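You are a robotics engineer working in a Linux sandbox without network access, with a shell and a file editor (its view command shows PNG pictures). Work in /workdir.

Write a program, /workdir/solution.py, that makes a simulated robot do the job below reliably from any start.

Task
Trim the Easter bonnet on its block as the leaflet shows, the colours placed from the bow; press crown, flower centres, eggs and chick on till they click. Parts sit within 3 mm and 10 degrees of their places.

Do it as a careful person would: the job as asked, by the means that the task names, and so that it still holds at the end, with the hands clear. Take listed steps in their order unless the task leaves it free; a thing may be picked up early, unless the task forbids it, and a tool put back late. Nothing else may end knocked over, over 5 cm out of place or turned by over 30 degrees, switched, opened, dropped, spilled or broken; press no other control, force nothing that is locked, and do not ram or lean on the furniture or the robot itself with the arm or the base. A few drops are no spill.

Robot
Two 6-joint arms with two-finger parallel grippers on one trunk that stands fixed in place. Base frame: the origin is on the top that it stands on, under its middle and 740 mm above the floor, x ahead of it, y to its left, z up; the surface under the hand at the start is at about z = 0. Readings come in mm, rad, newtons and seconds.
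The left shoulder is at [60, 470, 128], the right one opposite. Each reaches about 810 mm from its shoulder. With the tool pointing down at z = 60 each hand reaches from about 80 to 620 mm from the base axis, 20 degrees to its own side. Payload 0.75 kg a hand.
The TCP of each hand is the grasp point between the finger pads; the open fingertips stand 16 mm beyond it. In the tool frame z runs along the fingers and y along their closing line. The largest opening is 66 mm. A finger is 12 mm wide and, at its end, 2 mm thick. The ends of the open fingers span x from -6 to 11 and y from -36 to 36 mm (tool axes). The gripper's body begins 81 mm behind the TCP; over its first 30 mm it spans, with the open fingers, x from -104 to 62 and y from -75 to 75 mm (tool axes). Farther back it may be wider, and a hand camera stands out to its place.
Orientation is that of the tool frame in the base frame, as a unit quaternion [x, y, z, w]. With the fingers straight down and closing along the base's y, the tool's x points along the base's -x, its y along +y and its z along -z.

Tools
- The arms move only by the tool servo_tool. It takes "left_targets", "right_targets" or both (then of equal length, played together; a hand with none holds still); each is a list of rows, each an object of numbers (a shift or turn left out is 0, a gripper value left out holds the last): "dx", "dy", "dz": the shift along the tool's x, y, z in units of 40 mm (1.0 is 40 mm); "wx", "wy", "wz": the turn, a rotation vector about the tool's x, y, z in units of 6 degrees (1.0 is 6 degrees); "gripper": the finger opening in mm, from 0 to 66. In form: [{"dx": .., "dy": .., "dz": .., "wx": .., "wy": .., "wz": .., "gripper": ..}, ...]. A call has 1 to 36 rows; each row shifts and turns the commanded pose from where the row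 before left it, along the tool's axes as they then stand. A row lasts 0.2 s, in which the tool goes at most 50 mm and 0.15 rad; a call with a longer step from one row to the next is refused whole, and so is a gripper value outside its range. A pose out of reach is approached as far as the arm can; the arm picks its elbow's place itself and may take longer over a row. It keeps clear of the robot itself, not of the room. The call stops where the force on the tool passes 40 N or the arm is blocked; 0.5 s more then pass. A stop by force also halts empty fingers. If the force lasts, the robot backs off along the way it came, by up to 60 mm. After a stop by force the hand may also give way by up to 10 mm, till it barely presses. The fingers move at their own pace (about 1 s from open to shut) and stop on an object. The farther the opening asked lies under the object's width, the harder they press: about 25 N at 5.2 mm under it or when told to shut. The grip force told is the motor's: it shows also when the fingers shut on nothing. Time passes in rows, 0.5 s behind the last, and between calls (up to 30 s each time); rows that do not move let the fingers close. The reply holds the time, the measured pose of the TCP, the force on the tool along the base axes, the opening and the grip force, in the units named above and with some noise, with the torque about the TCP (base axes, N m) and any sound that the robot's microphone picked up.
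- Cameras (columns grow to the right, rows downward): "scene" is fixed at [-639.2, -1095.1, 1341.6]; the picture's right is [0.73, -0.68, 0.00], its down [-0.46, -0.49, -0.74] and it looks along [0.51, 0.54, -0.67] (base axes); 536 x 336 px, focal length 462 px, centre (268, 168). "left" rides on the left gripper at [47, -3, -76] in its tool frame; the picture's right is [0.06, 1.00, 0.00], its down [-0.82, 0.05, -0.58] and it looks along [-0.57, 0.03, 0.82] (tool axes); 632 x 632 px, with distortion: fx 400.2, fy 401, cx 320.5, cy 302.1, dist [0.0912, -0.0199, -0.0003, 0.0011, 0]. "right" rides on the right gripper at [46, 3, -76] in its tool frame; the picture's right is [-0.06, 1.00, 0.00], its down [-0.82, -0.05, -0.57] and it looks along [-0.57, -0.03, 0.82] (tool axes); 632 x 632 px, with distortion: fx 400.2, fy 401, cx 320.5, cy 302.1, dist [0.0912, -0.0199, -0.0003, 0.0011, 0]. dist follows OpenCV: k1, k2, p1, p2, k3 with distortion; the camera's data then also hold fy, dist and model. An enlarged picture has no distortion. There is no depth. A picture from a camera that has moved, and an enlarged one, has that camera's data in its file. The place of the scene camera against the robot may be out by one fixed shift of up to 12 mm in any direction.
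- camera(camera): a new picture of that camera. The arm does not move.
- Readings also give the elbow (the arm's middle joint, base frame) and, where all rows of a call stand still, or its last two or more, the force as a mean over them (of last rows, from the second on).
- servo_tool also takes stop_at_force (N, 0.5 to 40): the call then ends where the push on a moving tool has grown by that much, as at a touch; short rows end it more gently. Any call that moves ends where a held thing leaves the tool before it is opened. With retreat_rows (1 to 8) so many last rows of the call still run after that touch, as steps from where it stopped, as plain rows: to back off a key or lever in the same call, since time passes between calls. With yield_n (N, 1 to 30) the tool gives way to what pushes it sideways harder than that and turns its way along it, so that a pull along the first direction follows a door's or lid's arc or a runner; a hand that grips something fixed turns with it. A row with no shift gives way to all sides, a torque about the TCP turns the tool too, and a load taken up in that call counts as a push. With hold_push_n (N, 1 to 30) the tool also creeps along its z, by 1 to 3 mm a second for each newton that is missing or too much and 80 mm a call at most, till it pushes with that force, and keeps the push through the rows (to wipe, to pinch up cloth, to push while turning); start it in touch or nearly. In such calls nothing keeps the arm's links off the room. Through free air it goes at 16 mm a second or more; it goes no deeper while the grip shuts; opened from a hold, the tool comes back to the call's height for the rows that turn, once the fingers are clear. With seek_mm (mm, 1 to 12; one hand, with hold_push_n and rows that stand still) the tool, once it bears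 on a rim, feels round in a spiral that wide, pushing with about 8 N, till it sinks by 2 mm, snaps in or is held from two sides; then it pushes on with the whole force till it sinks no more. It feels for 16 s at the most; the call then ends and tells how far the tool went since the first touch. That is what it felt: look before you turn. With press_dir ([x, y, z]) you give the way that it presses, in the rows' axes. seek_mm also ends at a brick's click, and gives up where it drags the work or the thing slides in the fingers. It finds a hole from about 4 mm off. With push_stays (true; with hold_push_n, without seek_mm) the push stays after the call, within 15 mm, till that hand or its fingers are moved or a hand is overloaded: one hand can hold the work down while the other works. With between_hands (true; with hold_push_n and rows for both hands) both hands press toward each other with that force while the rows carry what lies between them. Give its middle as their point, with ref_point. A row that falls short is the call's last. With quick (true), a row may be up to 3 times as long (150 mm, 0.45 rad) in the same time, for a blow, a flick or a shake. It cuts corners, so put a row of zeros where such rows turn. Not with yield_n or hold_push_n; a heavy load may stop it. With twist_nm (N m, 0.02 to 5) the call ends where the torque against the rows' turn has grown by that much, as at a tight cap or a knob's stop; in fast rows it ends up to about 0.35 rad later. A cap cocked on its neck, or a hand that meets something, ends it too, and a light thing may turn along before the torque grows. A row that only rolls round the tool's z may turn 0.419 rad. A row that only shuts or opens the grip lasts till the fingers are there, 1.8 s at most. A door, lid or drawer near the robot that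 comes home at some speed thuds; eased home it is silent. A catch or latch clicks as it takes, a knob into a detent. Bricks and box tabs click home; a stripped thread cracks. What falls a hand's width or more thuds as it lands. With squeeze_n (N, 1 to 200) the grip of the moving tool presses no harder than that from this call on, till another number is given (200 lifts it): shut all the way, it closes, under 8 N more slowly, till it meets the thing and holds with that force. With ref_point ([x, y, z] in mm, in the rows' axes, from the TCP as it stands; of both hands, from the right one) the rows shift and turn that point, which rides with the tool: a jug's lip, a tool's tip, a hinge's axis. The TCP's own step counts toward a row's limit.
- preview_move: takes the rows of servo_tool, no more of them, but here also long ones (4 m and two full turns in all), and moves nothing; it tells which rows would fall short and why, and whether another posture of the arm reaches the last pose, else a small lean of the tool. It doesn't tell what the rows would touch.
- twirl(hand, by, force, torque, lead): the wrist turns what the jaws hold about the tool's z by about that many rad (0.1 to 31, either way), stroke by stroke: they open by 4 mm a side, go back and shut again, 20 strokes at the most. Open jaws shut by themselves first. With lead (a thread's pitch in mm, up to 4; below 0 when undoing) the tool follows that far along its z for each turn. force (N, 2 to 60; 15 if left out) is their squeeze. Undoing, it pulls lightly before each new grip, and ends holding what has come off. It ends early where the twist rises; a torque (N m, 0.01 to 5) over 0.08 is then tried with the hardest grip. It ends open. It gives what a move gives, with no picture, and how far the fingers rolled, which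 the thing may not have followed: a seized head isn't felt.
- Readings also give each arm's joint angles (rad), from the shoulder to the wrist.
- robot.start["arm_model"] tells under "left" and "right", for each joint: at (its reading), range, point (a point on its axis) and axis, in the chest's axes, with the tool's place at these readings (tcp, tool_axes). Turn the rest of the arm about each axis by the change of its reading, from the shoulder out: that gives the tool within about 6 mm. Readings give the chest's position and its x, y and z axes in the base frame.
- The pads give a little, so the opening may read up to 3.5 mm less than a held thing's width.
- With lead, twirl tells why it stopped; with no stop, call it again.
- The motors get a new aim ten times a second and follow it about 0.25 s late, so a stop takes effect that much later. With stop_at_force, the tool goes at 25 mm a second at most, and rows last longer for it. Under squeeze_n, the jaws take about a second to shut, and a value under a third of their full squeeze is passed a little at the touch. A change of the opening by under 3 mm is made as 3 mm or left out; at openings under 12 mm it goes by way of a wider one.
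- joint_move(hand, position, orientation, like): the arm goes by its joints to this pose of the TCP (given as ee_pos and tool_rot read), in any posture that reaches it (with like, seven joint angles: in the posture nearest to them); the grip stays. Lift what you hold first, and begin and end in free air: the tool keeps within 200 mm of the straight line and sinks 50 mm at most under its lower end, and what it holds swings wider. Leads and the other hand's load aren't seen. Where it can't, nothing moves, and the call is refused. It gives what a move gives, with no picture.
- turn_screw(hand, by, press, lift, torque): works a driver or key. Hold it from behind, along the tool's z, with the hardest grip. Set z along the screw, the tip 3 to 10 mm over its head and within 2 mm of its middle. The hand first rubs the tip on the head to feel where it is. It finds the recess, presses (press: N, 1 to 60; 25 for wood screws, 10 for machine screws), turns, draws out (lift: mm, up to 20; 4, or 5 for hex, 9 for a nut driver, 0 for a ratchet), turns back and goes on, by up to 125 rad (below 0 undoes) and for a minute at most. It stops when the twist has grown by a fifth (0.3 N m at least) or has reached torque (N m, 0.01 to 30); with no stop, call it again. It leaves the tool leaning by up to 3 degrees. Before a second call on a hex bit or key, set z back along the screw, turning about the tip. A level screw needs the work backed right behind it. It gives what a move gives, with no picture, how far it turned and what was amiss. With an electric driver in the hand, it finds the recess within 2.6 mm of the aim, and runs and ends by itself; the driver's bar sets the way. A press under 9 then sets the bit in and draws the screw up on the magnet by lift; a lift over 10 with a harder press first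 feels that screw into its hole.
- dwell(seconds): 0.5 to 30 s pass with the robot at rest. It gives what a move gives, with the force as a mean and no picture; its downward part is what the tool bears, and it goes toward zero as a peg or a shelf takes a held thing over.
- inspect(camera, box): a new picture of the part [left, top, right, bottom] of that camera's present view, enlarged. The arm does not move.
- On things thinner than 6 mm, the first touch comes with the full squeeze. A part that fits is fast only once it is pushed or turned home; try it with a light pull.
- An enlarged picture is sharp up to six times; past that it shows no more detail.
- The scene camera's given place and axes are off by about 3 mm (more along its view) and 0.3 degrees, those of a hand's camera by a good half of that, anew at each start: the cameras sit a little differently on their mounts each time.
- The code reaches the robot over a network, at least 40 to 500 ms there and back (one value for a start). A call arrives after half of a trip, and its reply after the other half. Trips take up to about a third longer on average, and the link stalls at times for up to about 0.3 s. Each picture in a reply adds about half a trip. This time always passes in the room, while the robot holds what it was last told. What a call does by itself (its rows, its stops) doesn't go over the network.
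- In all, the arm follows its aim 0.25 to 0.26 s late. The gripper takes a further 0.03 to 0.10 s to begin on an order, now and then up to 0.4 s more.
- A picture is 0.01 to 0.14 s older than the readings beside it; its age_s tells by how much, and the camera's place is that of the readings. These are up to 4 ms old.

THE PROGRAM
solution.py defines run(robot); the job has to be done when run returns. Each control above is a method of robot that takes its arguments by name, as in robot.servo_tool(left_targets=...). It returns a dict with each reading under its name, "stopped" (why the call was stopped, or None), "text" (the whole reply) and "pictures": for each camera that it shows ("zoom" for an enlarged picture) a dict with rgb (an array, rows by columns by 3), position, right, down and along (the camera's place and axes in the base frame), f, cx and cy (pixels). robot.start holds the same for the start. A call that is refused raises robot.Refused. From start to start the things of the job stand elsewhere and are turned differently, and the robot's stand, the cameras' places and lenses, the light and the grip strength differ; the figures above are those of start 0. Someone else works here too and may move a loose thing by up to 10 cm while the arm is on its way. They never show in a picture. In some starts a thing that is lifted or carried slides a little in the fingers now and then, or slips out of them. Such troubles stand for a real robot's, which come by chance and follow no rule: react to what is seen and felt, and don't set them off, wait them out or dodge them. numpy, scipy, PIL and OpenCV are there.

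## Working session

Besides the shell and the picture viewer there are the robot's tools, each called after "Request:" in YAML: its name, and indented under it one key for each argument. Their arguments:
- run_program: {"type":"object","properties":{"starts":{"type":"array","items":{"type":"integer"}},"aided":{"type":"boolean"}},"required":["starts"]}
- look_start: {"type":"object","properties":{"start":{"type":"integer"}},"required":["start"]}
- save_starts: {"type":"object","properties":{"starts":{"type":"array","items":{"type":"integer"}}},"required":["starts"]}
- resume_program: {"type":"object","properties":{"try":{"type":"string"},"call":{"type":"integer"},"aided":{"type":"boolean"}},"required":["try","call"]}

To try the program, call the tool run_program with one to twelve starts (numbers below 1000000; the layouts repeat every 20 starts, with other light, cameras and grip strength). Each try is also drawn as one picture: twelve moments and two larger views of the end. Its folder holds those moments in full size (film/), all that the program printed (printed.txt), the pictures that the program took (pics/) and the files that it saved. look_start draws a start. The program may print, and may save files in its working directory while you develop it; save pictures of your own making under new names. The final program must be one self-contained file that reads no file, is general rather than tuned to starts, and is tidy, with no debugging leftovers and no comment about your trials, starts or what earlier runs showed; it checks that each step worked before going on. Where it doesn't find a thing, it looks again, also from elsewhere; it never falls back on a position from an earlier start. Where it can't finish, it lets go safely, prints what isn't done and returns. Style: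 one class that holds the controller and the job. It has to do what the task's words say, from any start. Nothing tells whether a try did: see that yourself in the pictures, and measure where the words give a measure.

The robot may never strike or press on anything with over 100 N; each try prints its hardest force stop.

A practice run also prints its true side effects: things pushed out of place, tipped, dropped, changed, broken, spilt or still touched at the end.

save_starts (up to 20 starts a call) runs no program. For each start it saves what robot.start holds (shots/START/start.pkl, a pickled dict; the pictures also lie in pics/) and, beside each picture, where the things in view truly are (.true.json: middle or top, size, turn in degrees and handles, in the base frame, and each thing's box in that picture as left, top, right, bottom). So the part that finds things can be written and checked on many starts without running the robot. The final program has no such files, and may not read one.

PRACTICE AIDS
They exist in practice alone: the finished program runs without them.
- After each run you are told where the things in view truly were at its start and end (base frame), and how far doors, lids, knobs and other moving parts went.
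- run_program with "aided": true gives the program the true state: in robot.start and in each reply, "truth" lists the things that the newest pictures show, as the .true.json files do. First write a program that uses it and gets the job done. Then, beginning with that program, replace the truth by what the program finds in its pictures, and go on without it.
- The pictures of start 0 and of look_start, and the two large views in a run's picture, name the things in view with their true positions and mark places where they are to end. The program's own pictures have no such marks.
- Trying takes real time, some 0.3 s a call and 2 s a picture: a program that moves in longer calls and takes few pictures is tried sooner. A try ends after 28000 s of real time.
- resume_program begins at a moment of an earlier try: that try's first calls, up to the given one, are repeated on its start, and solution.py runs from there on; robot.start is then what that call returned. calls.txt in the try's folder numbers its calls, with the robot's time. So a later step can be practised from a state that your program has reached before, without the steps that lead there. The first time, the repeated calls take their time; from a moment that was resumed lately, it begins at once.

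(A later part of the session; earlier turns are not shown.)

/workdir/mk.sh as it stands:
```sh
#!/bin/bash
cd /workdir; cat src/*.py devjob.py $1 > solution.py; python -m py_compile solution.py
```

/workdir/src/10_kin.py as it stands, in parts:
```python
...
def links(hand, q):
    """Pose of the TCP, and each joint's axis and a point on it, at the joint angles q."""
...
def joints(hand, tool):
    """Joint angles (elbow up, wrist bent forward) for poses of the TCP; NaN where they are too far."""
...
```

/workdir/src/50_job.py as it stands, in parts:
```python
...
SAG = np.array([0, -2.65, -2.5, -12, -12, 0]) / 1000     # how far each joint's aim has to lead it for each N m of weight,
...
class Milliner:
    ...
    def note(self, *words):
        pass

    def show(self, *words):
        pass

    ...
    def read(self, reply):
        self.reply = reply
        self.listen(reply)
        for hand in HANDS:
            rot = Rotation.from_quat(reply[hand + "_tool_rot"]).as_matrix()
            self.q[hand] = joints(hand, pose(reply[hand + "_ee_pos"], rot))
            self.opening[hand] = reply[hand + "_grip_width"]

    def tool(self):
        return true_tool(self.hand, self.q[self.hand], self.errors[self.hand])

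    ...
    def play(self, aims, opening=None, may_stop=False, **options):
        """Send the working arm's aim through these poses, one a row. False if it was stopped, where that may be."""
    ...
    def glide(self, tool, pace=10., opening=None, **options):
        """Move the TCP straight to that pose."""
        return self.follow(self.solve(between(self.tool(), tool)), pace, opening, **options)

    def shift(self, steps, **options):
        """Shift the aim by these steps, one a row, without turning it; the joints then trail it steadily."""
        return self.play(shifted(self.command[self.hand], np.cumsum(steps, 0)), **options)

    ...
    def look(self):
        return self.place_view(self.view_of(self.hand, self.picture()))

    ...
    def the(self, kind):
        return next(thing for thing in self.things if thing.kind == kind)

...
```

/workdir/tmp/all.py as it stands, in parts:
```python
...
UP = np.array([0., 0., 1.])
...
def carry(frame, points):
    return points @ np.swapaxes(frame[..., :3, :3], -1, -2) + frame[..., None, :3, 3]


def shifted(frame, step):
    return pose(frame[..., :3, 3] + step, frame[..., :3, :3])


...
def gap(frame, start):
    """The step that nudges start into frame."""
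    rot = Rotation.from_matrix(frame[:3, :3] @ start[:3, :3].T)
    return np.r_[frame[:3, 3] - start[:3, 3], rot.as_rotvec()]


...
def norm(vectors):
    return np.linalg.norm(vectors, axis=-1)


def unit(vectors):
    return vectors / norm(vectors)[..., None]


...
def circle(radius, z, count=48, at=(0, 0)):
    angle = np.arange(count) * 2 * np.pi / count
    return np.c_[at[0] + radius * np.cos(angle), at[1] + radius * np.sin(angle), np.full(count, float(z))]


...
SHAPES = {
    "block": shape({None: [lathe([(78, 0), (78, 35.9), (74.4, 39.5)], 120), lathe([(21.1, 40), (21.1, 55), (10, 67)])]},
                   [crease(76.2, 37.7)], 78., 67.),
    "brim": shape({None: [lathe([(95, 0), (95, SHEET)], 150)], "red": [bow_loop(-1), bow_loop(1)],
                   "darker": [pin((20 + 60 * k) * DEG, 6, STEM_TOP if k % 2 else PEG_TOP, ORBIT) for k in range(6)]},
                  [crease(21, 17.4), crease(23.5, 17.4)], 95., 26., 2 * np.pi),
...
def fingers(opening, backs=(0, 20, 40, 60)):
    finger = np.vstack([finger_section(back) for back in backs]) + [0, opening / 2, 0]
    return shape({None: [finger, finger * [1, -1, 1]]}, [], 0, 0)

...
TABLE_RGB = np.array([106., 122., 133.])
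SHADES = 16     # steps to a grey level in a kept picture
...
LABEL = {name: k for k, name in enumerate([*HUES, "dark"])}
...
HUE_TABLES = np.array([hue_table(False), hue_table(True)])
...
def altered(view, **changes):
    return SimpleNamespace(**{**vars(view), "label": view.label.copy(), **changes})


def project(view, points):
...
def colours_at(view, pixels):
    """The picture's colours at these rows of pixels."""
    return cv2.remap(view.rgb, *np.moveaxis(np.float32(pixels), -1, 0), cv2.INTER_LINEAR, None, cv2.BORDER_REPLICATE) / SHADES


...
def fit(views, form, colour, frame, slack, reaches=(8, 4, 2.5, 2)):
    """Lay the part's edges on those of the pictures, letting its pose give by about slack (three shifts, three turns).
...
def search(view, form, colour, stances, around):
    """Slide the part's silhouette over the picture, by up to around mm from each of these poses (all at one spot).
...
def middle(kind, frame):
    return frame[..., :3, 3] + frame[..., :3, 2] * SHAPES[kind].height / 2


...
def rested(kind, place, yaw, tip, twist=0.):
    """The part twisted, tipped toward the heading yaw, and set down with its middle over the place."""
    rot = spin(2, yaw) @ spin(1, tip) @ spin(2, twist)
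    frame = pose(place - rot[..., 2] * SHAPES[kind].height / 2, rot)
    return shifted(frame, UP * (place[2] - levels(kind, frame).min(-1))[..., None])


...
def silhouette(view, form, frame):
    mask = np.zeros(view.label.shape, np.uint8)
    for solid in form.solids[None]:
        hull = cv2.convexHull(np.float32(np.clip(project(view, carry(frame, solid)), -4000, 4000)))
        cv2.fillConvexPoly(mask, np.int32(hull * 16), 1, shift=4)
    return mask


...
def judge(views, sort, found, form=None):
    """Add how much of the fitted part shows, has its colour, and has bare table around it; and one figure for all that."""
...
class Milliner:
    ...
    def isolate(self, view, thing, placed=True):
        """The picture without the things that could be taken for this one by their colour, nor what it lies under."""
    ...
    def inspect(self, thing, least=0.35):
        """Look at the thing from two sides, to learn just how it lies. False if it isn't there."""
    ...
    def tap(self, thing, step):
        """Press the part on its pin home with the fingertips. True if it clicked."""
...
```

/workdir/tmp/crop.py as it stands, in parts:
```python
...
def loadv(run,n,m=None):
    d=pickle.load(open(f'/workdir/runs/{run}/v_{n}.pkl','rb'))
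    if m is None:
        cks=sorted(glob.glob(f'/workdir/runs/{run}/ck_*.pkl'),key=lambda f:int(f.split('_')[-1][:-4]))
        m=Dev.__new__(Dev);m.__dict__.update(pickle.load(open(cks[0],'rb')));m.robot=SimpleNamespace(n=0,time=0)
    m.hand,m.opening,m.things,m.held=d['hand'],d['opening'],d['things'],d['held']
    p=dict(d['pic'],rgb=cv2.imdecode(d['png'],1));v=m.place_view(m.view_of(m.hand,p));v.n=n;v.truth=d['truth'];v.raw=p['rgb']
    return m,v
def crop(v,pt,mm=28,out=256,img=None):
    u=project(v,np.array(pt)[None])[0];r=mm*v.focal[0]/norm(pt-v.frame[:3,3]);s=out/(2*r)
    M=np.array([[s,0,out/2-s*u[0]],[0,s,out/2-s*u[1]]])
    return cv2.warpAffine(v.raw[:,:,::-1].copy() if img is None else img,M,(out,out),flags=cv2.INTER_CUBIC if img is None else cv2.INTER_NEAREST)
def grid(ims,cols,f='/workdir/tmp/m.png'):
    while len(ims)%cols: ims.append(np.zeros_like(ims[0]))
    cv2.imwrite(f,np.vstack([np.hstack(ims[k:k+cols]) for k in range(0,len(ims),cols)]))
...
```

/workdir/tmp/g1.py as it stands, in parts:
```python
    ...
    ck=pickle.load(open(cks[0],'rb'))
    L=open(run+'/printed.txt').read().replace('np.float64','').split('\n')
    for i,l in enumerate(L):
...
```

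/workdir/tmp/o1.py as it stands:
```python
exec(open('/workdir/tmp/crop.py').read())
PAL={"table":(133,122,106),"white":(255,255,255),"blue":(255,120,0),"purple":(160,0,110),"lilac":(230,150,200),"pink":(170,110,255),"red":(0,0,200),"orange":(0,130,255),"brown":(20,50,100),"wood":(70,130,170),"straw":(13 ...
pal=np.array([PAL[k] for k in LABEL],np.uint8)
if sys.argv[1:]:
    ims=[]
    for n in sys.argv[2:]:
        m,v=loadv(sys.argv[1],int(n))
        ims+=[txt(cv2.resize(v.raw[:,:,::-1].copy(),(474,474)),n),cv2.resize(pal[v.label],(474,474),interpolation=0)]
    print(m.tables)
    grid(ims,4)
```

```bash
cd /workdir; cat > exp/k2.py <<'E'
class Pull(Dev):
    def press(s,sideways):
        start=s.tool()
        for cyc in range(3):
            for _ in range(14):
                moved=gap(s.tool(),start)
                if s.clicked or s.reply[s.hand+'_force'][2]>26 or moved[2]<-10 or norm(moved[:2])>sideways: break
                if not s.shift([-UP*2.5-0.8*moved[:3]*[1,1,0]],may_stop=True): break
                v=s.look();s.show(v)
                s.note('press',gap(s.tool(),start)*[1,1,1,57,57,57],gap(s.command[s.hand],start)[:3],s.reply[s.hand+'_force'],s.reply[s.hand+'_ft_torque'],[(t['centre'],t['yaw'],t['tilt']) for t in s.robot.truth if 'blue' in t['name'] or 'brim' in t['name']])
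            if s.clicked: break
            s.glide(shifted(start,UP*1));s.note('back',gap(s.tool(),start)[:3])
def run(robot):
    m=Pull(robot,'/workdir/runs/065_start19/ck_1013.pkl');m.robot.cap=robot.start['time_s']+200
    egg=[t for t in m.things if t.sort==('egg','blue')][0];step=egg.step;egg.step=None
    try:
        m.inspect(egg)
        print(m.tap(egg,step))
    except Cap: pass
E
./mk.sh exp/k2.py
```

```text
(no output)
```

Request:
resume_program:
  try: "065_start19"
  call: 1013
  aided: true

```text
start 19: the program ran to its end; ended at 2113 s after 31 calls; force stops 0; side effects: none; picture: runs/067_start19/film.png
truly, at the start (base frame, mm): wooden hat block middle [333.0, -16.0, 34.0], turned -81.0 degrees; bonnet brim middle [218.0, 228.0, 13.0], turned 5.0 degrees; lilac hatband middle [483.0, 159.0, 7.0], turned -91.0 degrees; yarn nest middle [394.0, 301.0, 7.0], turned -82.0 degrees; felt leaf ring middle [182.0, -58.0, 6.0], turned -89.0 degrees; large pink flower middle [109.0, -155.0, 9.0], turned 96.0 degrees; small purple flower middle [399.0, -254.0, 9.0], turned 54.0 degrees; felt leaf ring middle [254.0, -227.0, 6.0], turned 174.0 degrees; large lilac flower middle [322.0, -382.0, 9.0], turned 99.0 degrees; small white flower middle [340.0, -168.0, 9.0], turned -61.0 degrees; felt leaf ring middle [181.0, -333.0, 6.0], turned 147.0 degrees; large purple flower middle [475.0, -427.0, 9.0], turned -34.0 degrees; small pink flower middle [479.0, -351.0, 9.0], turned -26.0 degrees; bonnet crown middle [399.0, 135.0, 26.0], turned -79.0 degrees; felt chick middle [417.0, 209.0, 12.0], turned -48.0 degrees; flower centre middle [322.0, -223.0, 8.0], turned 21.0 degrees
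truly, at the end (base frame, mm): bonnet brim middle [336.0, -14.0, 53.0], turned -125.0 degrees; lilac hatband middle [335.0, -14.0, 50.0], turned -125.0 degrees; yarn nest middle [394.0, 301.0, 7.0], turned -82.0 degrees; felt leaf ring middle [399.0, -31.0, 49.0], turned -123.0 degrees; large pink flower middle [289.0, -60.0, 55.0], turned 91.0 degrees; small purple flower middle [289.0, -60.0, 58.0], turned 61.0 degrees; felt leaf ring middle [289.0, -61.0, 49.0], turned 57.0 degrees; large lilac flower middle [399.0, -31.0, 55.0], turned -153.0 degrees; small white flower middle [399.0, -31.0, 58.0], turned -123.0 degrees; felt leaf ring middle [318.0, 50.0, 49.0], turned -3.0 degrees; large purple flower middle [318.0, 51.0, 55.0], turned 28.0 degrees; small pink flower middle [318.0, 51.0, 58.0], turned -62.0 degrees; bonnet crown middle [336.0, -14.0, 69.0], turned -86.0 degrees; felt chick middle [417.0, 209.0, 12.0], turned -48.0 degrees; flower centre middle [318.0, 50.0, 65.0], turned 175.0 degrees; blue felt egg middle [272.0, 3.0, 60.0], turned 42.0 degrees
[1017 2078s r] inspect ('egg', 'blue') 0.91 0.86 0.74 [277.67  -4.48  60.47] 0 43.42
[1020 2090s r] refit egg 0.73 0.85 [ 0.53  0.08  0.13  0.25 -0.99 -1.47] 0.99 1
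[1024 2098s r] settled 1 [ 0.43  0.2  -1.19]
[1028 2101s r] press [ 0.48  0.39 -0.5   0.24 -0.09  0.02] [-8.5   7.55  6.38] [1.0, 4.9, 6.6] [-0.11, -0.04, -0.09] [([336.0, -14.0, 53.0], -124.0, 0), ([272.0, 3.0, 61.0], 41.0, 1)]
[1030 2102s r] press [ 0.46  0.59 -0.6   0.48 -0.17  0.03] [-8.93  7.22  3.87] [2.4, 5.9, 9.0] [-0.16, -0.05, -0.04] [([336.0, -14.0, 53.0], -125.0, 0), ([272.0, 3.0, 61.0], 41.0, 1)]
[1032 2103s r] press [ 0.43  0.59 -0.71  0.83 -0.24 -0.06] [-9.32  6.69  1.35] [2.6, 5.8, 11.1] [-0.11, -0.08, -0.08] [([336.0, -14.0, 53.0], -125.0, 0), ([272.0, 3.0, 61.0], 41.0, 1)]
[1034 2104s r] press [ 0.43  0.89 -0.8   0.96 -0.34 -0.05] [-9.63  6.28 -1.16] [2.5, 5.5, 11.6] [-0.17, -0.02, -0.07] [([336.0, -14.0, 53.0], -125.0, 0), ([272.0, 4.0, 60.0], 41.0, 2)]
[1036 2106s r] press [ 0.28  0.81 -0.88  1.45 -0.63  0.11] [-9.99  5.55 -3.69] [2.5, 5.5, 13.6] [-0.11, -0.07, -0.06] [([336.0, -14.0, 53.0], -125.0, 0), ([272.0, 4.0, 60.0], 41.0, 2)]
[1038 2107s r] press [ 0.26  1.21 -1.18  1.69 -0.71  0.13] [-10.27   4.95  -6.22] [2.1, 5.4, 14.6] [-0.15, -0.08, -0.08] [([336.0, -14.0, 53.0], -125.0, 0), ([272.0, 4.0, 60.0], 41.0, 2)]
[1040 2108s r] press [ 0.23  1.41 -1.4   2.04 -0.79  0.04] [-10.47   3.95  -8.77] [1.6, 5.8, 15.3] [-0.12, -0.11, -0.09] [([336.0, -14.0, 53.0], -125.0, 0), ([272.0, 4.0, 60.0], 41.0, 3)]
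  [1041] TEXT ['heard: snap'] ['heard']
[1042 2109s r] press [-0.2  -0.1  -1.89  2.17 -0.88  0.18] [-10.65   2.84 -11.22] [1.6, 4.0, 16.6] [-0.11, -0.06, -0.05] [([336.0, -14.0, 53.0], -125.0, 0), ([272.0, 3.0, 59.0], 41.0, 0)]
True
```

```bash
cd /workdir; cat src/10_kin.py | sed -n 40,125p; cat > exp/k2.py <<'E'
class Pull(Dev):
    def press(s,sideways):
        start,hand=s.tool(),s.hand
        q,aim=s.q[hand],joints(hand,s.command[hand])
        levers=links(hand,q+np.eye(6)/1000)[0][:,2,3]-links(hand,q)[0][2,3]
        print(levers,gap(links(hand,q+SAG*levers)[0],links(hand,q)[0])*[1,1,1,57,57,57])
        for force in range(3,40,3):
            moved=gap(s.tool(),start)
            if s.clicked or s.reply[s.hand+'_force'][2]>32 or moved[2]<-10 or norm(moved[:2])>sideways: break
            if not s.play(links(hand,aim+force*SAG*levers)[0][None],may_stop=True): break
            v=s.look();s.show(v)
            s.note('press',gap(s.tool(),start)*[1,1,1,57,57,57],s.reply[s.hand+'_force'],[(t['centre'],t['yaw'],t['tilt']) for t in s.robot.truth if 'blue' in t['name'] or 'brim' in t['name']])
def run(robot):
    m=Pull(robot,'/workdir/runs/065_start19/ck_1013.pkl');m.robot.cap=robot.start['time_s']+200
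    egg=[t for t in m.things if t.sort==('egg','blue')][0];step=egg.step;egg.step=None
    try:
        m.inspect(egg)
        print(m.tap(egg,step))
    except Cap: pass
E
./mk.sh exp/k2.py
```

```text
def shifted(frame, step):
    return pose(frame[..., :3, 3] + step, frame[..., :3, :3])


def turn(vector):
    return cv2.Rodrigues(np.asarray(vector, float))[0]


def nudged(frame, step):
    """The frame shifted by step[:3] and turned about its own origin by step[3:], both in base axes."""
    return pose(frame[:3, 3] + step[:3], turn(step[3:]) @ frame[:3, :3])


def gap(frame, start):
    """The step that nudges start into frame."""
    rot = Rotation.from_matrix(frame[:3, :3] @ start[:3, :3].T)
    return np.r_[frame[:3, 3] - start[:3, 3], rot.as_rotvec()]


def wrap(angle, period=2 * np.pi):
    return (angle + period / 2) % period - period / 2


def heading(vector):
    return np.arctan2(vector[..., 1], vector[..., 0])


def norm(vectors):
    return np.linalg.norm(vectors, axis=-1)


def unit(vectors):
    return vectors / norm(vectors)[..., None]


def angle_between(frames, frame):
    return np.arccos(np.clip((np.sum(frames[..., :3, :3] * frame[..., :3, :3], (-2, -1)) - 1) / 2, -1, 1))


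def tilt(frame):
    return np.arccos(np.clip(frame[..., 2, 2], -1, 1))


def downward(yaw, lean=0.):
    """Tool axes with the fingers down, leaning ahead along the heading yaw, and the camera behind them."""
    return spin(2, yaw) @ spin(1, np.pi - np.asarray(lean))


# ---------------------------------------------------------------- arms

HANDS = ("left", "right")
SHOULDER = {"left": np.array([60., 470., 128.]), "right": np.array([60., -470., 128.])}
UPPER_ARM, FOREARM, HAND_LENGTH = np.array([59.5, 0., 300.]), 300., 199.8
JOINT_LOW = np.array([-2.9, -1.7, 0.42, -2.9, 0.3, -2.88])
JOINT_HIGH = np.array([2.9, 1.17, 3.0, 2.9, 2.1, 2.88])


def links(hand, q):
    """Pose of the TCP, and each joint's axis and a point on it, at the joint angles q."""
    waist = spin(2, q[..., 0])
    upper = waist @ spin(1, q[..., 1])
    fore = upper @ spin(1, q[..., 2])
    rolled = fore @ spin(2, q[..., 3])
    bent = rolled @ spin(1, q[..., 4])
    elbow = SHOULDER[hand] + upper @ UPPER_ARM
    wrist = elbow + FOREARM * fore[..., 2]
    shoulder = np.broadcast_to(SHOULDER[hand], elbow.shape)
    axes = np.stack([waist[..., 2], waist[..., 1], waist[..., 1], fore[..., 2], rolled[..., 1], bent[..., 2]], -2)
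    points = np.stack([shoulder, shoulder, elbow, wrist, wrist, wrist], -2)
    return pose(wrist + HAND_LENGTH * bent[..., 2], bent @ spin(2, q[..., 5])), axes, points


def joints(hand, tool):
    """Joint angles (elbow up, wrist bent forward) for poses of the TCP; NaN where they are too far."""
    wrist = tool[..., :3, 3] - HAND_LENGTH * tool[..., :3, 2] - SHOULDER[hand]
    upper, crank = norm(UPPER_ARM), np.arctan2(UPPER_ARM[0], UPPER_ARM[2])
    cos = (norm(wrist) ** 2 - upper ** 2 - FOREARM ** 2) / (2 * upper * FOREARM)
    bend = np.arccos(np.where(np.abs(cos) <= 1, cos, np.nan))
    rise = np.arctan2(norm(wrist[..., :2]), wrist[..., 2])
    rise = rise - np.arctan2(FOREARM * np.sin(bend), upper + FOREARM * np.cos(bend))
    rest = np.swapaxes(spin(2, heading(wrist)) @ spin(1, rise + bend), -1, -2) @ tool[..., :3, :3]
    return np.stack([heading(wrist), rise - crank, bend + crank, heading(rest[..., 2]), tilt(rest),
                     np.arctan2(rest[..., 2, 1], -rest[..., 2, 0])], -1)
```

Request:
resume_program:
  try: "065_start19"
  call: 1013
  aided: true

```text
start 19: the program ran to its end; ended at 2112 s after 29 calls; force stops 0; side effects: none; picture: runs/068_start19/film.png
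truly, at the start (base frame, mm): wooden hat block middle [333.0, -16.0, 34.0], turned -81.0 degrees; bonnet brim middle [218.0, 228.0, 13.0], turned 5.0 degrees; lilac hatband middle [483.0, 159.0, 7.0], turned -91.0 degrees; yarn nest middle [394.0, 301.0, 7.0], turned -82.0 degrees; felt leaf ring middle [182.0, -58.0, 6.0], turned -89.0 degrees; large pink flower middle [109.0, -155.0, 9.0], turned 96.0 degrees; small purple flower middle [399.0, -254.0, 9.0], turned 54.0 degrees; felt leaf ring middle [254.0, -227.0, 6.0], turned 174.0 degrees; large lilac flower middle [322.0, -382.0, 9.0], turned 99.0 degrees; small white flower middle [340.0, -168.0, 9.0], turned -61.0 degrees; felt leaf ring middle [181.0, -333.0, 6.0], turned 147.0 degrees; large purple flower middle [475.0, -427.0, 9.0], turned -34.0 degrees; small pink flower middle [479.0, -351.0, 9.0], turned -26.0 degrees; bonnet crown middle [399.0, 135.0, 26.0], turned -79.0 degrees; felt chick middle [417.0, 209.0, 12.0], turned -48.0 degrees; flower centre middle [322.0, -223.0, 8.0], turned 21.0 degrees
truly, at the end (base frame, mm): bonnet brim middle [336.0, -14.0, 53.0], turned -125.0 degrees; lilac hatband middle [335.0, -14.0, 50.0], turned -125.0 degrees; yarn nest middle [394.0, 301.0, 7.0], turned -82.0 degrees; felt leaf ring middle [399.0, -31.0, 49.0], turned -123.0 degrees; large pink flower middle [289.0, -60.0, 55.0], turned 91.0 degrees; small purple flower middle [289.0, -60.0, 58.0], turned 61.0 degrees; felt leaf ring middle [289.0, -61.0, 49.0], turned 57.0 degrees; large lilac flower middle [399.0, -31.0, 55.0], turned -153.0 degrees; small white flower middle [399.0, -31.0, 58.0], turned -123.0 degrees; felt leaf ring middle [318.0, 50.0, 49.0], turned -3.0 degrees; large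 purple flower middle [318.0, 50.0, 55.0], turned 28.0 degrees; small pink flower middle [318.0, 51.0, 58.0], turned -61.0 degrees; bonnet crown middle [336.0, -14.0, 69.0], turned -86.0 degrees; felt chick middle [417.0, 209.0, 12.0], turned -48.0 degrees; flower centre middle [318.0, 50.0, 65.0], turned 176.0 degrees; blue felt egg middle [272.0, 3.0, 60.0], turned 42.0 degrees
[1017 2078s r] inspect ('egg', 'blue') 0.89 0.86 0.74 [277.65  -4.47  60.56] 1 43.47
[1020 2090s r] refit egg 0.69 0.84 [ 0.34  0.15  0.    0.33 -0.75  0.16] 0.99 1
[1024 2098s r] settled 1 [ 0.24  0.28 -1.42]
[ 0.   -0.51 -0.3   0.01 -0.    0.  ] [-0.08 -0.23 -0.92 -0.11  0.04  0.  ]
[1028 2101s r] press [ 0.19  0.7   0.1   0.24 -0.09  0.01] [3.2, 6.5, 8.0] [([336.0, -14.0, 53.0], -124.0, 0), ([272.0, 3.0, 61.0], 41.0, 1)]
[1030 2102s r] press [-0.01  0.39 -0.02  0.22  0.03  0.01] [0.9, 2.5, 8.8] [([336.0, -14.0, 53.0], -125.0, 0), ([272.0, 3.0, 61.0], 42.0, 0)]
[1032 2103s r] press [ 0.07  0.8  -0.1   0.48 -0.17  0.03] [2.2, 5.5, 12.7] [([336.0, -14.0, 53.0], -125.0, 0), ([272.0, 3.0, 60.0], 41.0, 1)]
[1034 2104s r] press [-0.21 -0.5  -0.39  0.13 -0.1   0.02] [-1.5, -2.9, 8.5] [([336.0, -14.0, 53.0], -125.0, 0), ([272.0, 3.0, 60.0], 42.0, 1)]
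[1036 2105s r] press [-0.21 -0.08 -0.37  0.14 -0.21  0.02] [-0.1, -0.5, 11.8] [([336.0, -14.0, 53.0], -125.0, 0), ([272.0, 3.0, 61.0], 42.0, 0)]
[1038 2106s r] press [-0.31 -0.48 -0.56  0.03 -0.23  0.13] [-2.0, -3.6, 13.1] [([336.0, -14.0, 53.0], -125.0, 0), ([272.0, 2.0, 60.0], 42.0, 2)]
  [1039] TEXT ['heard: snap'] ['heard']
[1040 2108s r] press [-0.6   0.23 -1.36  0.03 -0.23  0.13] [2.5, 4.1, 16.1] [([336.0, -14.0, 53.0], -125.0, 0), ([272.0, 3.0, 59.0], 42.0, 0)]
True
```

```bash
cd /workdir; cat > tmp/n5.py <<'E'
import sys;A=sys.argv[1:];sys.argv=sys.argv[:1]
exec(open('/workdir/tmp/o1.py').read())
ims=[]
for a in A:
    run,n=a.split(':');m,v=loadv(run,int(n))
    rgb=v.rgb/SHADES;log=np.log(cv2.GaussianBlur(np.float32(rgb),(0,0),.7)+8)-np.log(TABLE_RGB+8)
    red,blue=log[...,0]-log[...,1],log[...,2]-log[...,1]
    lab=HUE_TABLES[(0,*np.clip(np.array([red,blue])*100+160.5,0,319).astype(int))]
    F=cv2.erode(silhouette(v,fingers(m.opening[m.hand],(0,20,40,60,85)),v.tool),np.ones((7,7)))>0
    D=(lab<=1)&(log.mean(2)<-.8);out=D&~(cv2.dilate(np.uint8(F),np.ones((25,25)))>0)
    pc=lambda x:np.percentile(x,[5,50,95]).round(2) if len(x) else None
    print(a,'finger lvl',pc(log.mean(2)[F&D]),'r-b',pc((red-blue)[F&D]),'| other',out.sum(),pc(log.mean(2)[out]),pc((red-blue)[out]))
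    new=lab.copy();new[(lab<=1)&(log.mean(2)<np.where(red-blue<0.12,-1.5,-.8))]=LABEL['dark'];old=lab.copy();old[D]=LABEL['dark']
    ims+=[cv2.resize(x,(316,316),interpolation=cv2.INTER_AREA) for x in (np.uint8(np.clip(v.raw[:,:,::-1]*1.6,0,255)),pal[old],pal[new])]
grid(ims,6)
E
python tmp/n5.py 065_start4:841 065_start4:850 065_start4:882 065_start1:1156 065_start19:1145 065_start10:969 065_start7:805 065_start1:1082
```

```text
065_start4:841 finger lvl [-1.89 -1.42 -1.11] r-b [0.3  0.4  0.48] | other 11082 [-1.28 -0.98 -0.82] [0.07 0.12 0.43]
065_start4:850 finger lvl [-1.68 -1.45 -0.9 ] r-b [0.24 0.39 0.45] | other 5910 [-1.33 -1.01 -0.82] [0.08 0.17 0.46]
065_start4:882 finger lvl [-1.74 -1.54 -0.94] r-b [0.23 0.39 0.46] | other 6347 [-1.52 -1.02 -0.82] [0.1  0.16 0.45]
065_start1:1156 finger lvl [-1.67 -1.4  -0.96] r-b [0.19 0.3  0.38] | other 2723 [-1.93 -0.94 -0.82] [0.03 0.21 0.45]
065_start19:1145 finger lvl [-1.6  -1.37 -0.89] r-b [0.2  0.3  0.45] | other 10653 [-1.45 -0.99 -0.82] [0.07 0.12 0.22]
065_start10:969 finger lvl [-1.58 -1.26 -0.95] r-b [0.16 0.22 0.31] | other 743 [-1.37 -1.03 -0.81] [-0.05  0.01  0.32]
065_start7:805 finger lvl [-1.7  -1.32 -0.99] r-b [0.15 0.21 0.36] | other 443 [-1.32 -0.97 -0.81] [-0.07  0.12  0.41]
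065_start1:1082 finger lvl [-1.66 -1.37 -1.05] r-b [0.21 0.32 0.44] | other 20644 [-2.41 -1.03 -0.84] [0.08 0.18 0.43]
```

View /workdir/tmp/m.png

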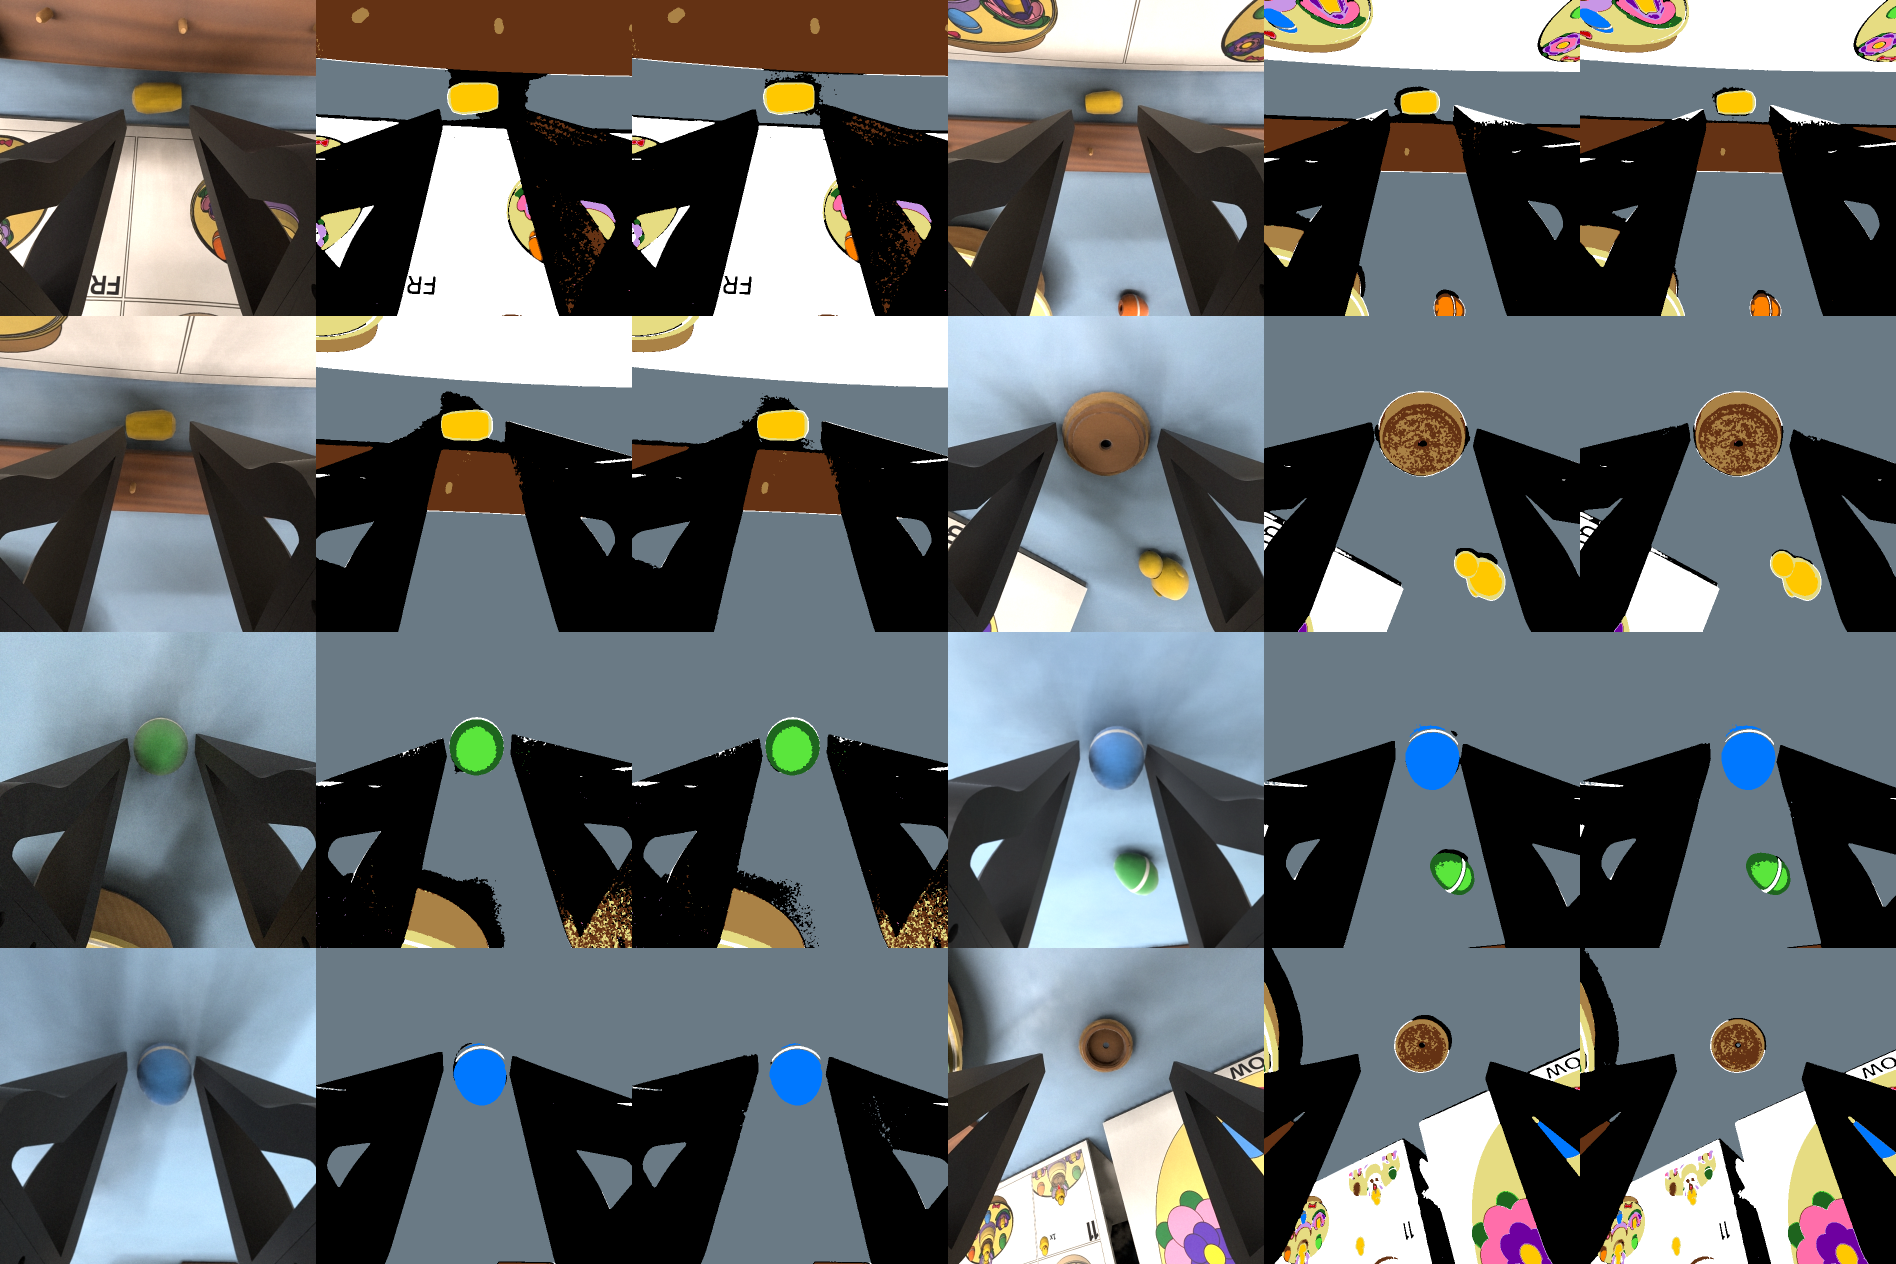

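```bash
cd /workdir; rm -rf old/src_e; cp -r src old/src_e; cat > tmp/n6.py <<'E'
exec(open('/workdir/tmp/crop.py').read())
import re
from collections import defaultdict
R=defaultdict(list);cnt=0
for run in sys.argv[1:]:
    m=None
    for l in open(f'/workdir/runs/{run}/printed.txt'):
        mm=re.match(r"\[(\d+) \d+s .\] refit (\w+) (\S+) (\S+)",l)
        if not mm: continue
        cnt+=1
        if cnt%3 and float(mm[3])>.55: continue
        n,kind=int(mm[1]),mm[2];m,v=loadv(run,n,m)
        th=min((t for t in m.things if t.kind==kind and not t.step),key=lambda t:norm((t.frame[:3,3]-v.tool[:3,3])[:2]))
        form,colour=SHAPES[kind],th.sort[1];res=[]
        for new in (0,1):
            w=altered(v)
            if new:
                near=cv2.dilate(silhouette(v,fingers(m.opening[m.hand],(0,20,40,60,85)),v.tool),np.ones((15,15)))>0
                w.label[(w.label==LABEL['dark'])&~near]=LABEL['table']
            w=m.isolate(w,th)
            starts=[th.frame,search(w,form,colour,[th.frame],8)[1][0]]
            res.append(max((judge([w],th.sort,fit([w],form,colour,s,[4,4,1.2,.02,.02,.05],(12,6,4,2.5,2))) for s in starts),key=lambda f:f.quality))
        d=norm(gap(res[1].frame,res[0].frame)[:3])
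        R[th.sort].append((res[0].quality,res[1].quality,d,res[0].points,res[1].points))
        if abs(res[0].quality-res[1].quality)>.12 or d>1: print(run,n,th.sort,np.round(R[th.sort][-1],2))
for k,v in sorted(R.items()): print(k,len(v),np.mean(v,0))
E
time python tmp/n6.py 065_start4 065_start1 065_start0 065_start15 065_start13 | cut -c1-100
```

```text
065_start4 535 ('small', 'white') [  0.82   0.3    0.12  88.   101.  ]
065_start4 841 ('centre', 'gold') [ 0.37  0.9   0.81 19.   88.  ]
065_start4 850 ('centre', 'gold') [ 0.18  0.92  1.48  7.   67.  ]
065_start4 858 ('centre', 'gold') [ 0.39  0.79  1.05 21.   66.  ]
065_start4 863 ('centre', 'gold') [ 0.27  0.92  1.41 13.   91.  ]
065_start4 876 ('centre', 'gold') [ 0.26  0.92  2.17 14.   68.  ]
065_start4 882 ('centre', 'gold') [ 0.26  0.92  1.99 17.   76.  ]
065_start1 458 ('small', 'white') [  0.93   0.62   0.08  89.   130.  ]
065_start1 903 ('egg', 'blue') [ 0.44  0.38  1.67 40.   37.  ]
065_start1 1092 ('nest', 'brown') [ 0.38  0.37  2.05 42.   62.  ]
065_start1 1099 ('nest', 'brown') [ 0.28  0.2   1.93 39.   37.  ]
065_start1 1141 ('nest', 'brown') [ 0.14  0.21  5.73 15.   40.  ]
065_start1 1379 ('chick', 'gold') [ 0.46  0.62  2.16 47.   73.  ]
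065_start1 1384 ('chick', 'gold') [ 0.52  0.62  2.87 59.   76.  ]
065_start0 72 ('egg', 'blue') [ 0.73  0.57  0.02 87.   85.  ]
065_start0 471 ('small', 'white') [  0.95   0.83   0.13 147.   148.  ]
065_start0 1029 ('egg', 'blue') [ 0.49  0.36  0.09 52.   48.  ]
065_start0 1735 ('chick', 'gold') [ 0.51  0.65  1.97 54.   79.  ]
065_start0 1740 ('chick', 'gold') [ 0.55  0.61  2.42 66.   81.  ]
065_start15 108 ('centre', 'gold') [ 0.35  0.49  0.17 31.   58.  ]
065_start15 676 ('small', 'white') [  0.93   0.4    0.03 118.   134.  ]
065_start15 857 ('centre', 'gold') [ 0.9   0.86  1.01 40.   60.  ]
065_start15 1122 ('centre', 'gold') [ 0.45  0.45  1.58 26.   36.  ]
065_start15 1134 ('centre', 'gold') [ 0.54  0.51  1.19 48.   55.  ]
065_start13 457 ('small', 'white') [  0.92   0.65   0.04 117.   121.  ]
065_start13 1260 ('chick', 'gold') [ 0.61  0.59  1.17 55.   75.  ]
('band', 'lilac') 8 [  0.59   0.55   0.02 219.5  286.25]
('brim', 'straw') 6 [ 0.9   0.84  0.06 53.5  53.5 ]
('centre', 'gold') 65 [ 0.68  0.74  0.3  52.4  66.86]
('chick', 'gold') 15 [ 0.63  0.67  0.74 78.6  89.87]
('crown', 'straw') 5 [  0.94   0.95   0.03 152.4  202.  ]
('egg', 'blue') 25 [ 0.61  0.6   0.1  66.92 66.56]
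('egg', 'lime') 11 [ 0.82  0.83  0.06 85.73 93.55]
('egg', 'orange') 26 [  0.94   0.94   0.01 104.15 105.23]
('large', 'lilac') 5 [  0.91   0.91   0.02 212.6  227.6 ]
('large', 'pink') 5 [  0.92   0.93   0.02 211.8  230.2 ]
('large', 'purple') 7 [  0.88   0.88   0.03 190.86 212.14]
('leaf', 'green') 21 [  0.83   0.84   0.03 218.86 252.24]
('nest', 'brown') 15 [ 0.55  0.53  0.8  76.8  84.07]
('small', 'pink') 10 [  0.84   0.85   0.03 129.3  137.1 ]
('small', 'purple') 5 [  0.9    0.9    0.04 128.8  139.6 ]
('small', 'white') 5 [  0.91   0.56   0.08 111.8  126.8 ]
real	0m50.721s
user	0m49.225s
sys	0m0.744s
```

```bash
cd /workdir; cat > tmp/n7.py <<'E'
exec(open('/workdir/tmp/crop.py').read())
import re
def contrast(view,frame):
    along=unit(view.frame[:3,3]-frame[:3,3])@frame[:3,2]
    rings=carry(frame,np.array([circle(1.2,1,12),circle(5,1,12)]))
    inner,outer=np.log(np.median(colours_at(view,project(view,rings)),1)+8)
    return round(float(norm(inner-outer)),2),round(along,2)
for run in sorted(glob.glob('/workdir/runs/065_start*')+glob.glob('/workdir/runs/058_start*')):
    run=run.split('/')[-1];m=None
    for l in open(f'/workdir/runs/{run}/printed.txt'):
        mm=re.match(r"\[(\d+) \d+s .\] (refit nest|inspect \('nest)",l)
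        if not mm: continue
        n=int(mm[1]);m,v=loadv(run,n,m);th=m.the('nest');c=middle('nest',th.frame);c[2]=0
        T=[t['tilt'] for t in v.truth if 'nest' in t['name']];out=[]
        for tip in (0,np.pi):
            st=rested('nest',c,0,tip);st=search(v,SHAPES['nest'],'brown',[st],20)[1][0]
            f=judge([v],th.sort,fit([v],SHAPES['nest'],'brown',st,[4,4,1.2,.02,.02,.05],(12,6,4,2.5,2)))
            out+=[round(f.quality,2),contrast(v,f.frame)]
        print(run,n,T,*out)
E
python tmp/n7.py | sed 's/np.float64//g'
```

```text
058_start16 1107 [0] 0.85 (0.62, (0.96)) 0.86 (0.08, (-0.95))
058_start16 1111 [0] 0.77 (0.61, (0.93)) 0.81 (0.18, (-0.91))
058_start16 1114 [0] 0.78 (0.61, (0.91)) 0.77 (0.19, (-0.88))
058_start17 1325 [0] 0.8 (0.62, (0.96)) 0.86 (0.05, (-0.96))
058_start17 1329 [0] 0.76 (0.59, (0.93)) 0.79 (0.13, (-0.91))
058_start17 1332 [0] 0.61 (0.59, (0.9)) 0.46 (0.12, (-0.87))
058_start2 1211 [0] 0.86 (0.59, (0.96)) 0.87 (0.08, (-0.96))
058_start2 1216 [0] 0.81 (0.59, (0.93)) 0.83 (0.14, (-0.9))
058_start2 1219 [0] 0.78 (0.58, (0.91)) 0.8 (0.08, (-0.87))
058_start3 1486 [0] 0.86 (0.66, (0.96)) 0.86 (0.03, (-0.96))
058_start3 1492 [0] 0.76 (0.77, (0.93)) 0.74 (0.29, (-0.91))
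058_start3 1496 [0] 0.59 (0.76, (0.9)) 0.57 (0.4, (-0.87))
058_start5 934 [0] 0.9 (0.69, (0.96)) 0.89 (0.1, (-0.96))
058_start5 938 [0] 0.86 (0.65, (0.94)) 0.84 (0.01, (-0.91))
058_start5 942 [0] 0.86 (0.64, (0.92)) 0.78 (0.1, (-0.89))
058_start9 1091 [0] 0.91 (0.66, (0.96)) 0.91 (0.09, (-0.95))
058_start9 1095 [0] 0.82 (0.63, (0.93)) 0.82 (0.06, (-0.91))
058_start9 1098 [0] 0.8 (0.61, (0.91)) 0.77 (0.07, (-0.88))
058_start9 1117 [0] 0.88 (0.63, (0.95)) 0.92 (0.07, (-0.94))
058_start9 1119 [0] 0.48 (2.16, (0.65)) 0.6 (0.41, (-0.58))
058_start9 1123 [0] 0.31 (0.25, (0.41)) 0.3 (0.18, (-0.3))
058_start9 1126 [0] 0.25 (0.07, (0.31)) 0.27 (0.98, (-0.18))
058_start9 1143 [0] 0.88 (0.69, (0.9)) 0.9 (0.09, (-0.89))
058_start9 1145 [0] 0.79 (0.71, (0.96)) 0.77 (0.07, (-0.95))
058_start9 1149 [0] 0.82 (0.64, (0.94)) 0.77 (0.16, (-0.91))
058_start9 1152 [0] 0.76 (0.65, (0.92)) 0.69 (0.08, (-0.88))
065_start0 1665 [0] 0.9 (0.7, (0.96)) 0.9 (0.08, (-0.95))
065_start0 1669 [0] 0.9 (0.74, (0.94)) 0.87 (0.09, (-0.92))
065_start0 1672 [0] 0.85 (0.69, (0.92)) 0.8 (0.13, (-0.88))
065_start1 1058 [0] 0.92 (0.69, (0.95)) 0.92 (0.08, (-0.94))
065_start1 1062 [0] 0.86 (0.67, (0.93)) 0.89 (0.04, (-0.91))
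065_start1 1065 [0] 0.79 (0.63, (0.91)) 0.75 (0.13, (-0.87))
065_start1 1085 [0] 0.89 (0.64, (0.94)) 0.86 (0.1, (-0.93))
065_start1 1088 [0] 0.69 (0.68, (0.63)) 0.46 (1.3, (-0.54))
065_start1 1092 [0] 0.32 (0.66, (0.41)) 0.32 (0.4, (-0.3))
065_start1 1096 [0] 0.33 (0.03, (0.42)) 0.33 (0.01, (-0.28))
065_start1 1099 [0] 0.25 (0.05, (0.28)) 0.28 (0.29, (-0.14))
065_start1 1105 [0] 0.81 (0.59, (0.83)) 0.87 (0.12, (-0.79))
065_start1 1107 [0] 0.65 (0.48, (0.63)) 0.57 (0.65, (-0.54))
065_start1 1111 [0] 0.38 (0.17, (0.4)) 0.41 (0.11, (-0.29))
065_start1 1115 [0] 0.42 (0.12, (0.4)) 0.43 (0.55, (-0.29))
065_start1 1119 [0] 0.28 (0.16, (0.28)) 0.29 (0.22, (-0.15))
065_start1 1134 [180] 0.81 (0.03, (0.94)) 0.91 (1.06, (-0.92))
065_start1 1137 [180] 0.57 (0.99, (0.63)) 0.51 (1.1, (-0.54))
065_start1 1141 [180] 0.07 (0.58, (0.43)) 0.23 (0.02, (-0.3))
065_start1 1147 [180] 0.87 (0.01, (0.94)) 0.88 (3.17, (-0.93))
065_start1 1149 [180] 0.85 (0.02, (0.96)) 0.89 (1.31, (-0.94))
065_start1 1153 [180] 0.75 (0.01, (0.93)) 0.84 (2.58, (-0.91))
065_start1 1156 [180] 0.72 (0.01, (0.91)) 0.82 (3.12, (-0.87))
065_start10 1161 [0] 0.81 (0.68, (0.96)) 0.83 (0.09, (-0.95))
065_start10 1165 [0] 0.79 (0.62, (0.93)) 0.8 (0.24, (-0.9))
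065_start10 1168 [0] 0.9 (0.58, (0.9)) 0.82 (0.27, (-0.86))
065_start11 1071 [0] 0.86 (0.67, (0.96)) 0.94 (0.09, (-0.95))
065_start11 1076 [0] 0.69 (0.63, (0.93)) 0.8 (0.1, (-0.91))
065_start11 1079 [0] 0.63 (0.62, (0.9)) 0.54 (0.18, (-0.86))
065_start12 1273 [0] 0.94 (0.69, (0.96)) 0.94 (0.08, (-0.95))
065_start12 1278 [0] 0.85 (0.8, (0.94)) 0.9 (0.16, (-0.91))
065_start12 1281 [0] 0.87 (0.72, (0.92)) 0.82 (0.09, (-0.88))
065_start13 1149 [0] 0.88 (0.6, (0.95)) 0.9 (0.14, (-0.94))
065_start13 1154 [0] 0.77 (0.63, (0.93)) 0.79 (0.17, (-0.9))
065_start13 1157 [0] 0.87 (0.66, (0.91)) 0.6 (0.2, (-0.89))
065_start15 1571 [0] 0.92 (0.65, (0.96)) 0.91 (0.13, (-0.94))
065_start15 1574 [0] 0.86 (0.64, (0.93)) 0.81 (0.15, (-0.9))
065_start15 1577 [0] 0.84 (0.63, (0.91)) 0.74 (0.17, (-0.87))
065_start19 1249 [0] 0.79 (0.65, (0.99)) 0.75 (0.45, (-0.99))
065_start19 1253 [0] 0.74 (0.71, (0.98)) 0.86 (0.09, (-0.97))
065_start19 1256 [0] 0.86 (0.71, (0.97)) 0.8 (0.07, (-0.97))
065_start6 981 [0] 0.84 (0.65, (0.96)) 0.82 (0.06, (-0.95))
065_start6 985 [0] 0.79 (0.65, (0.93)) 0.76 (0.14, (-0.91))
065_start6 988 [0] 0.81 (0.67, (0.91)) 0.73 (0.14, (-0.88))
065_start7 1073 [0] 0.88 (0.65, (0.96)) 0.82 (0.08, (-0.96))
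065_start7 1077 [0] 0.85 (0.66, (0.93)) 0.77 (0.13, (-0.91))
065_start7 1081 [0] 0.82 (0.66, (0.91)) 0.75 (0.23, (-0.87))
065_start8 1151 [0] 0.85 (0.66, (0.96)) 0.84 (0.07, (-0.95))
065_start8 1155 [0] 0.79 (0.7, (0.93)) 0.77 (0.08, (-0.91))
065_start8 1158 [0] 0.75 (0.67, (0.92)) 0.71 (0.13, (-0.88))
```

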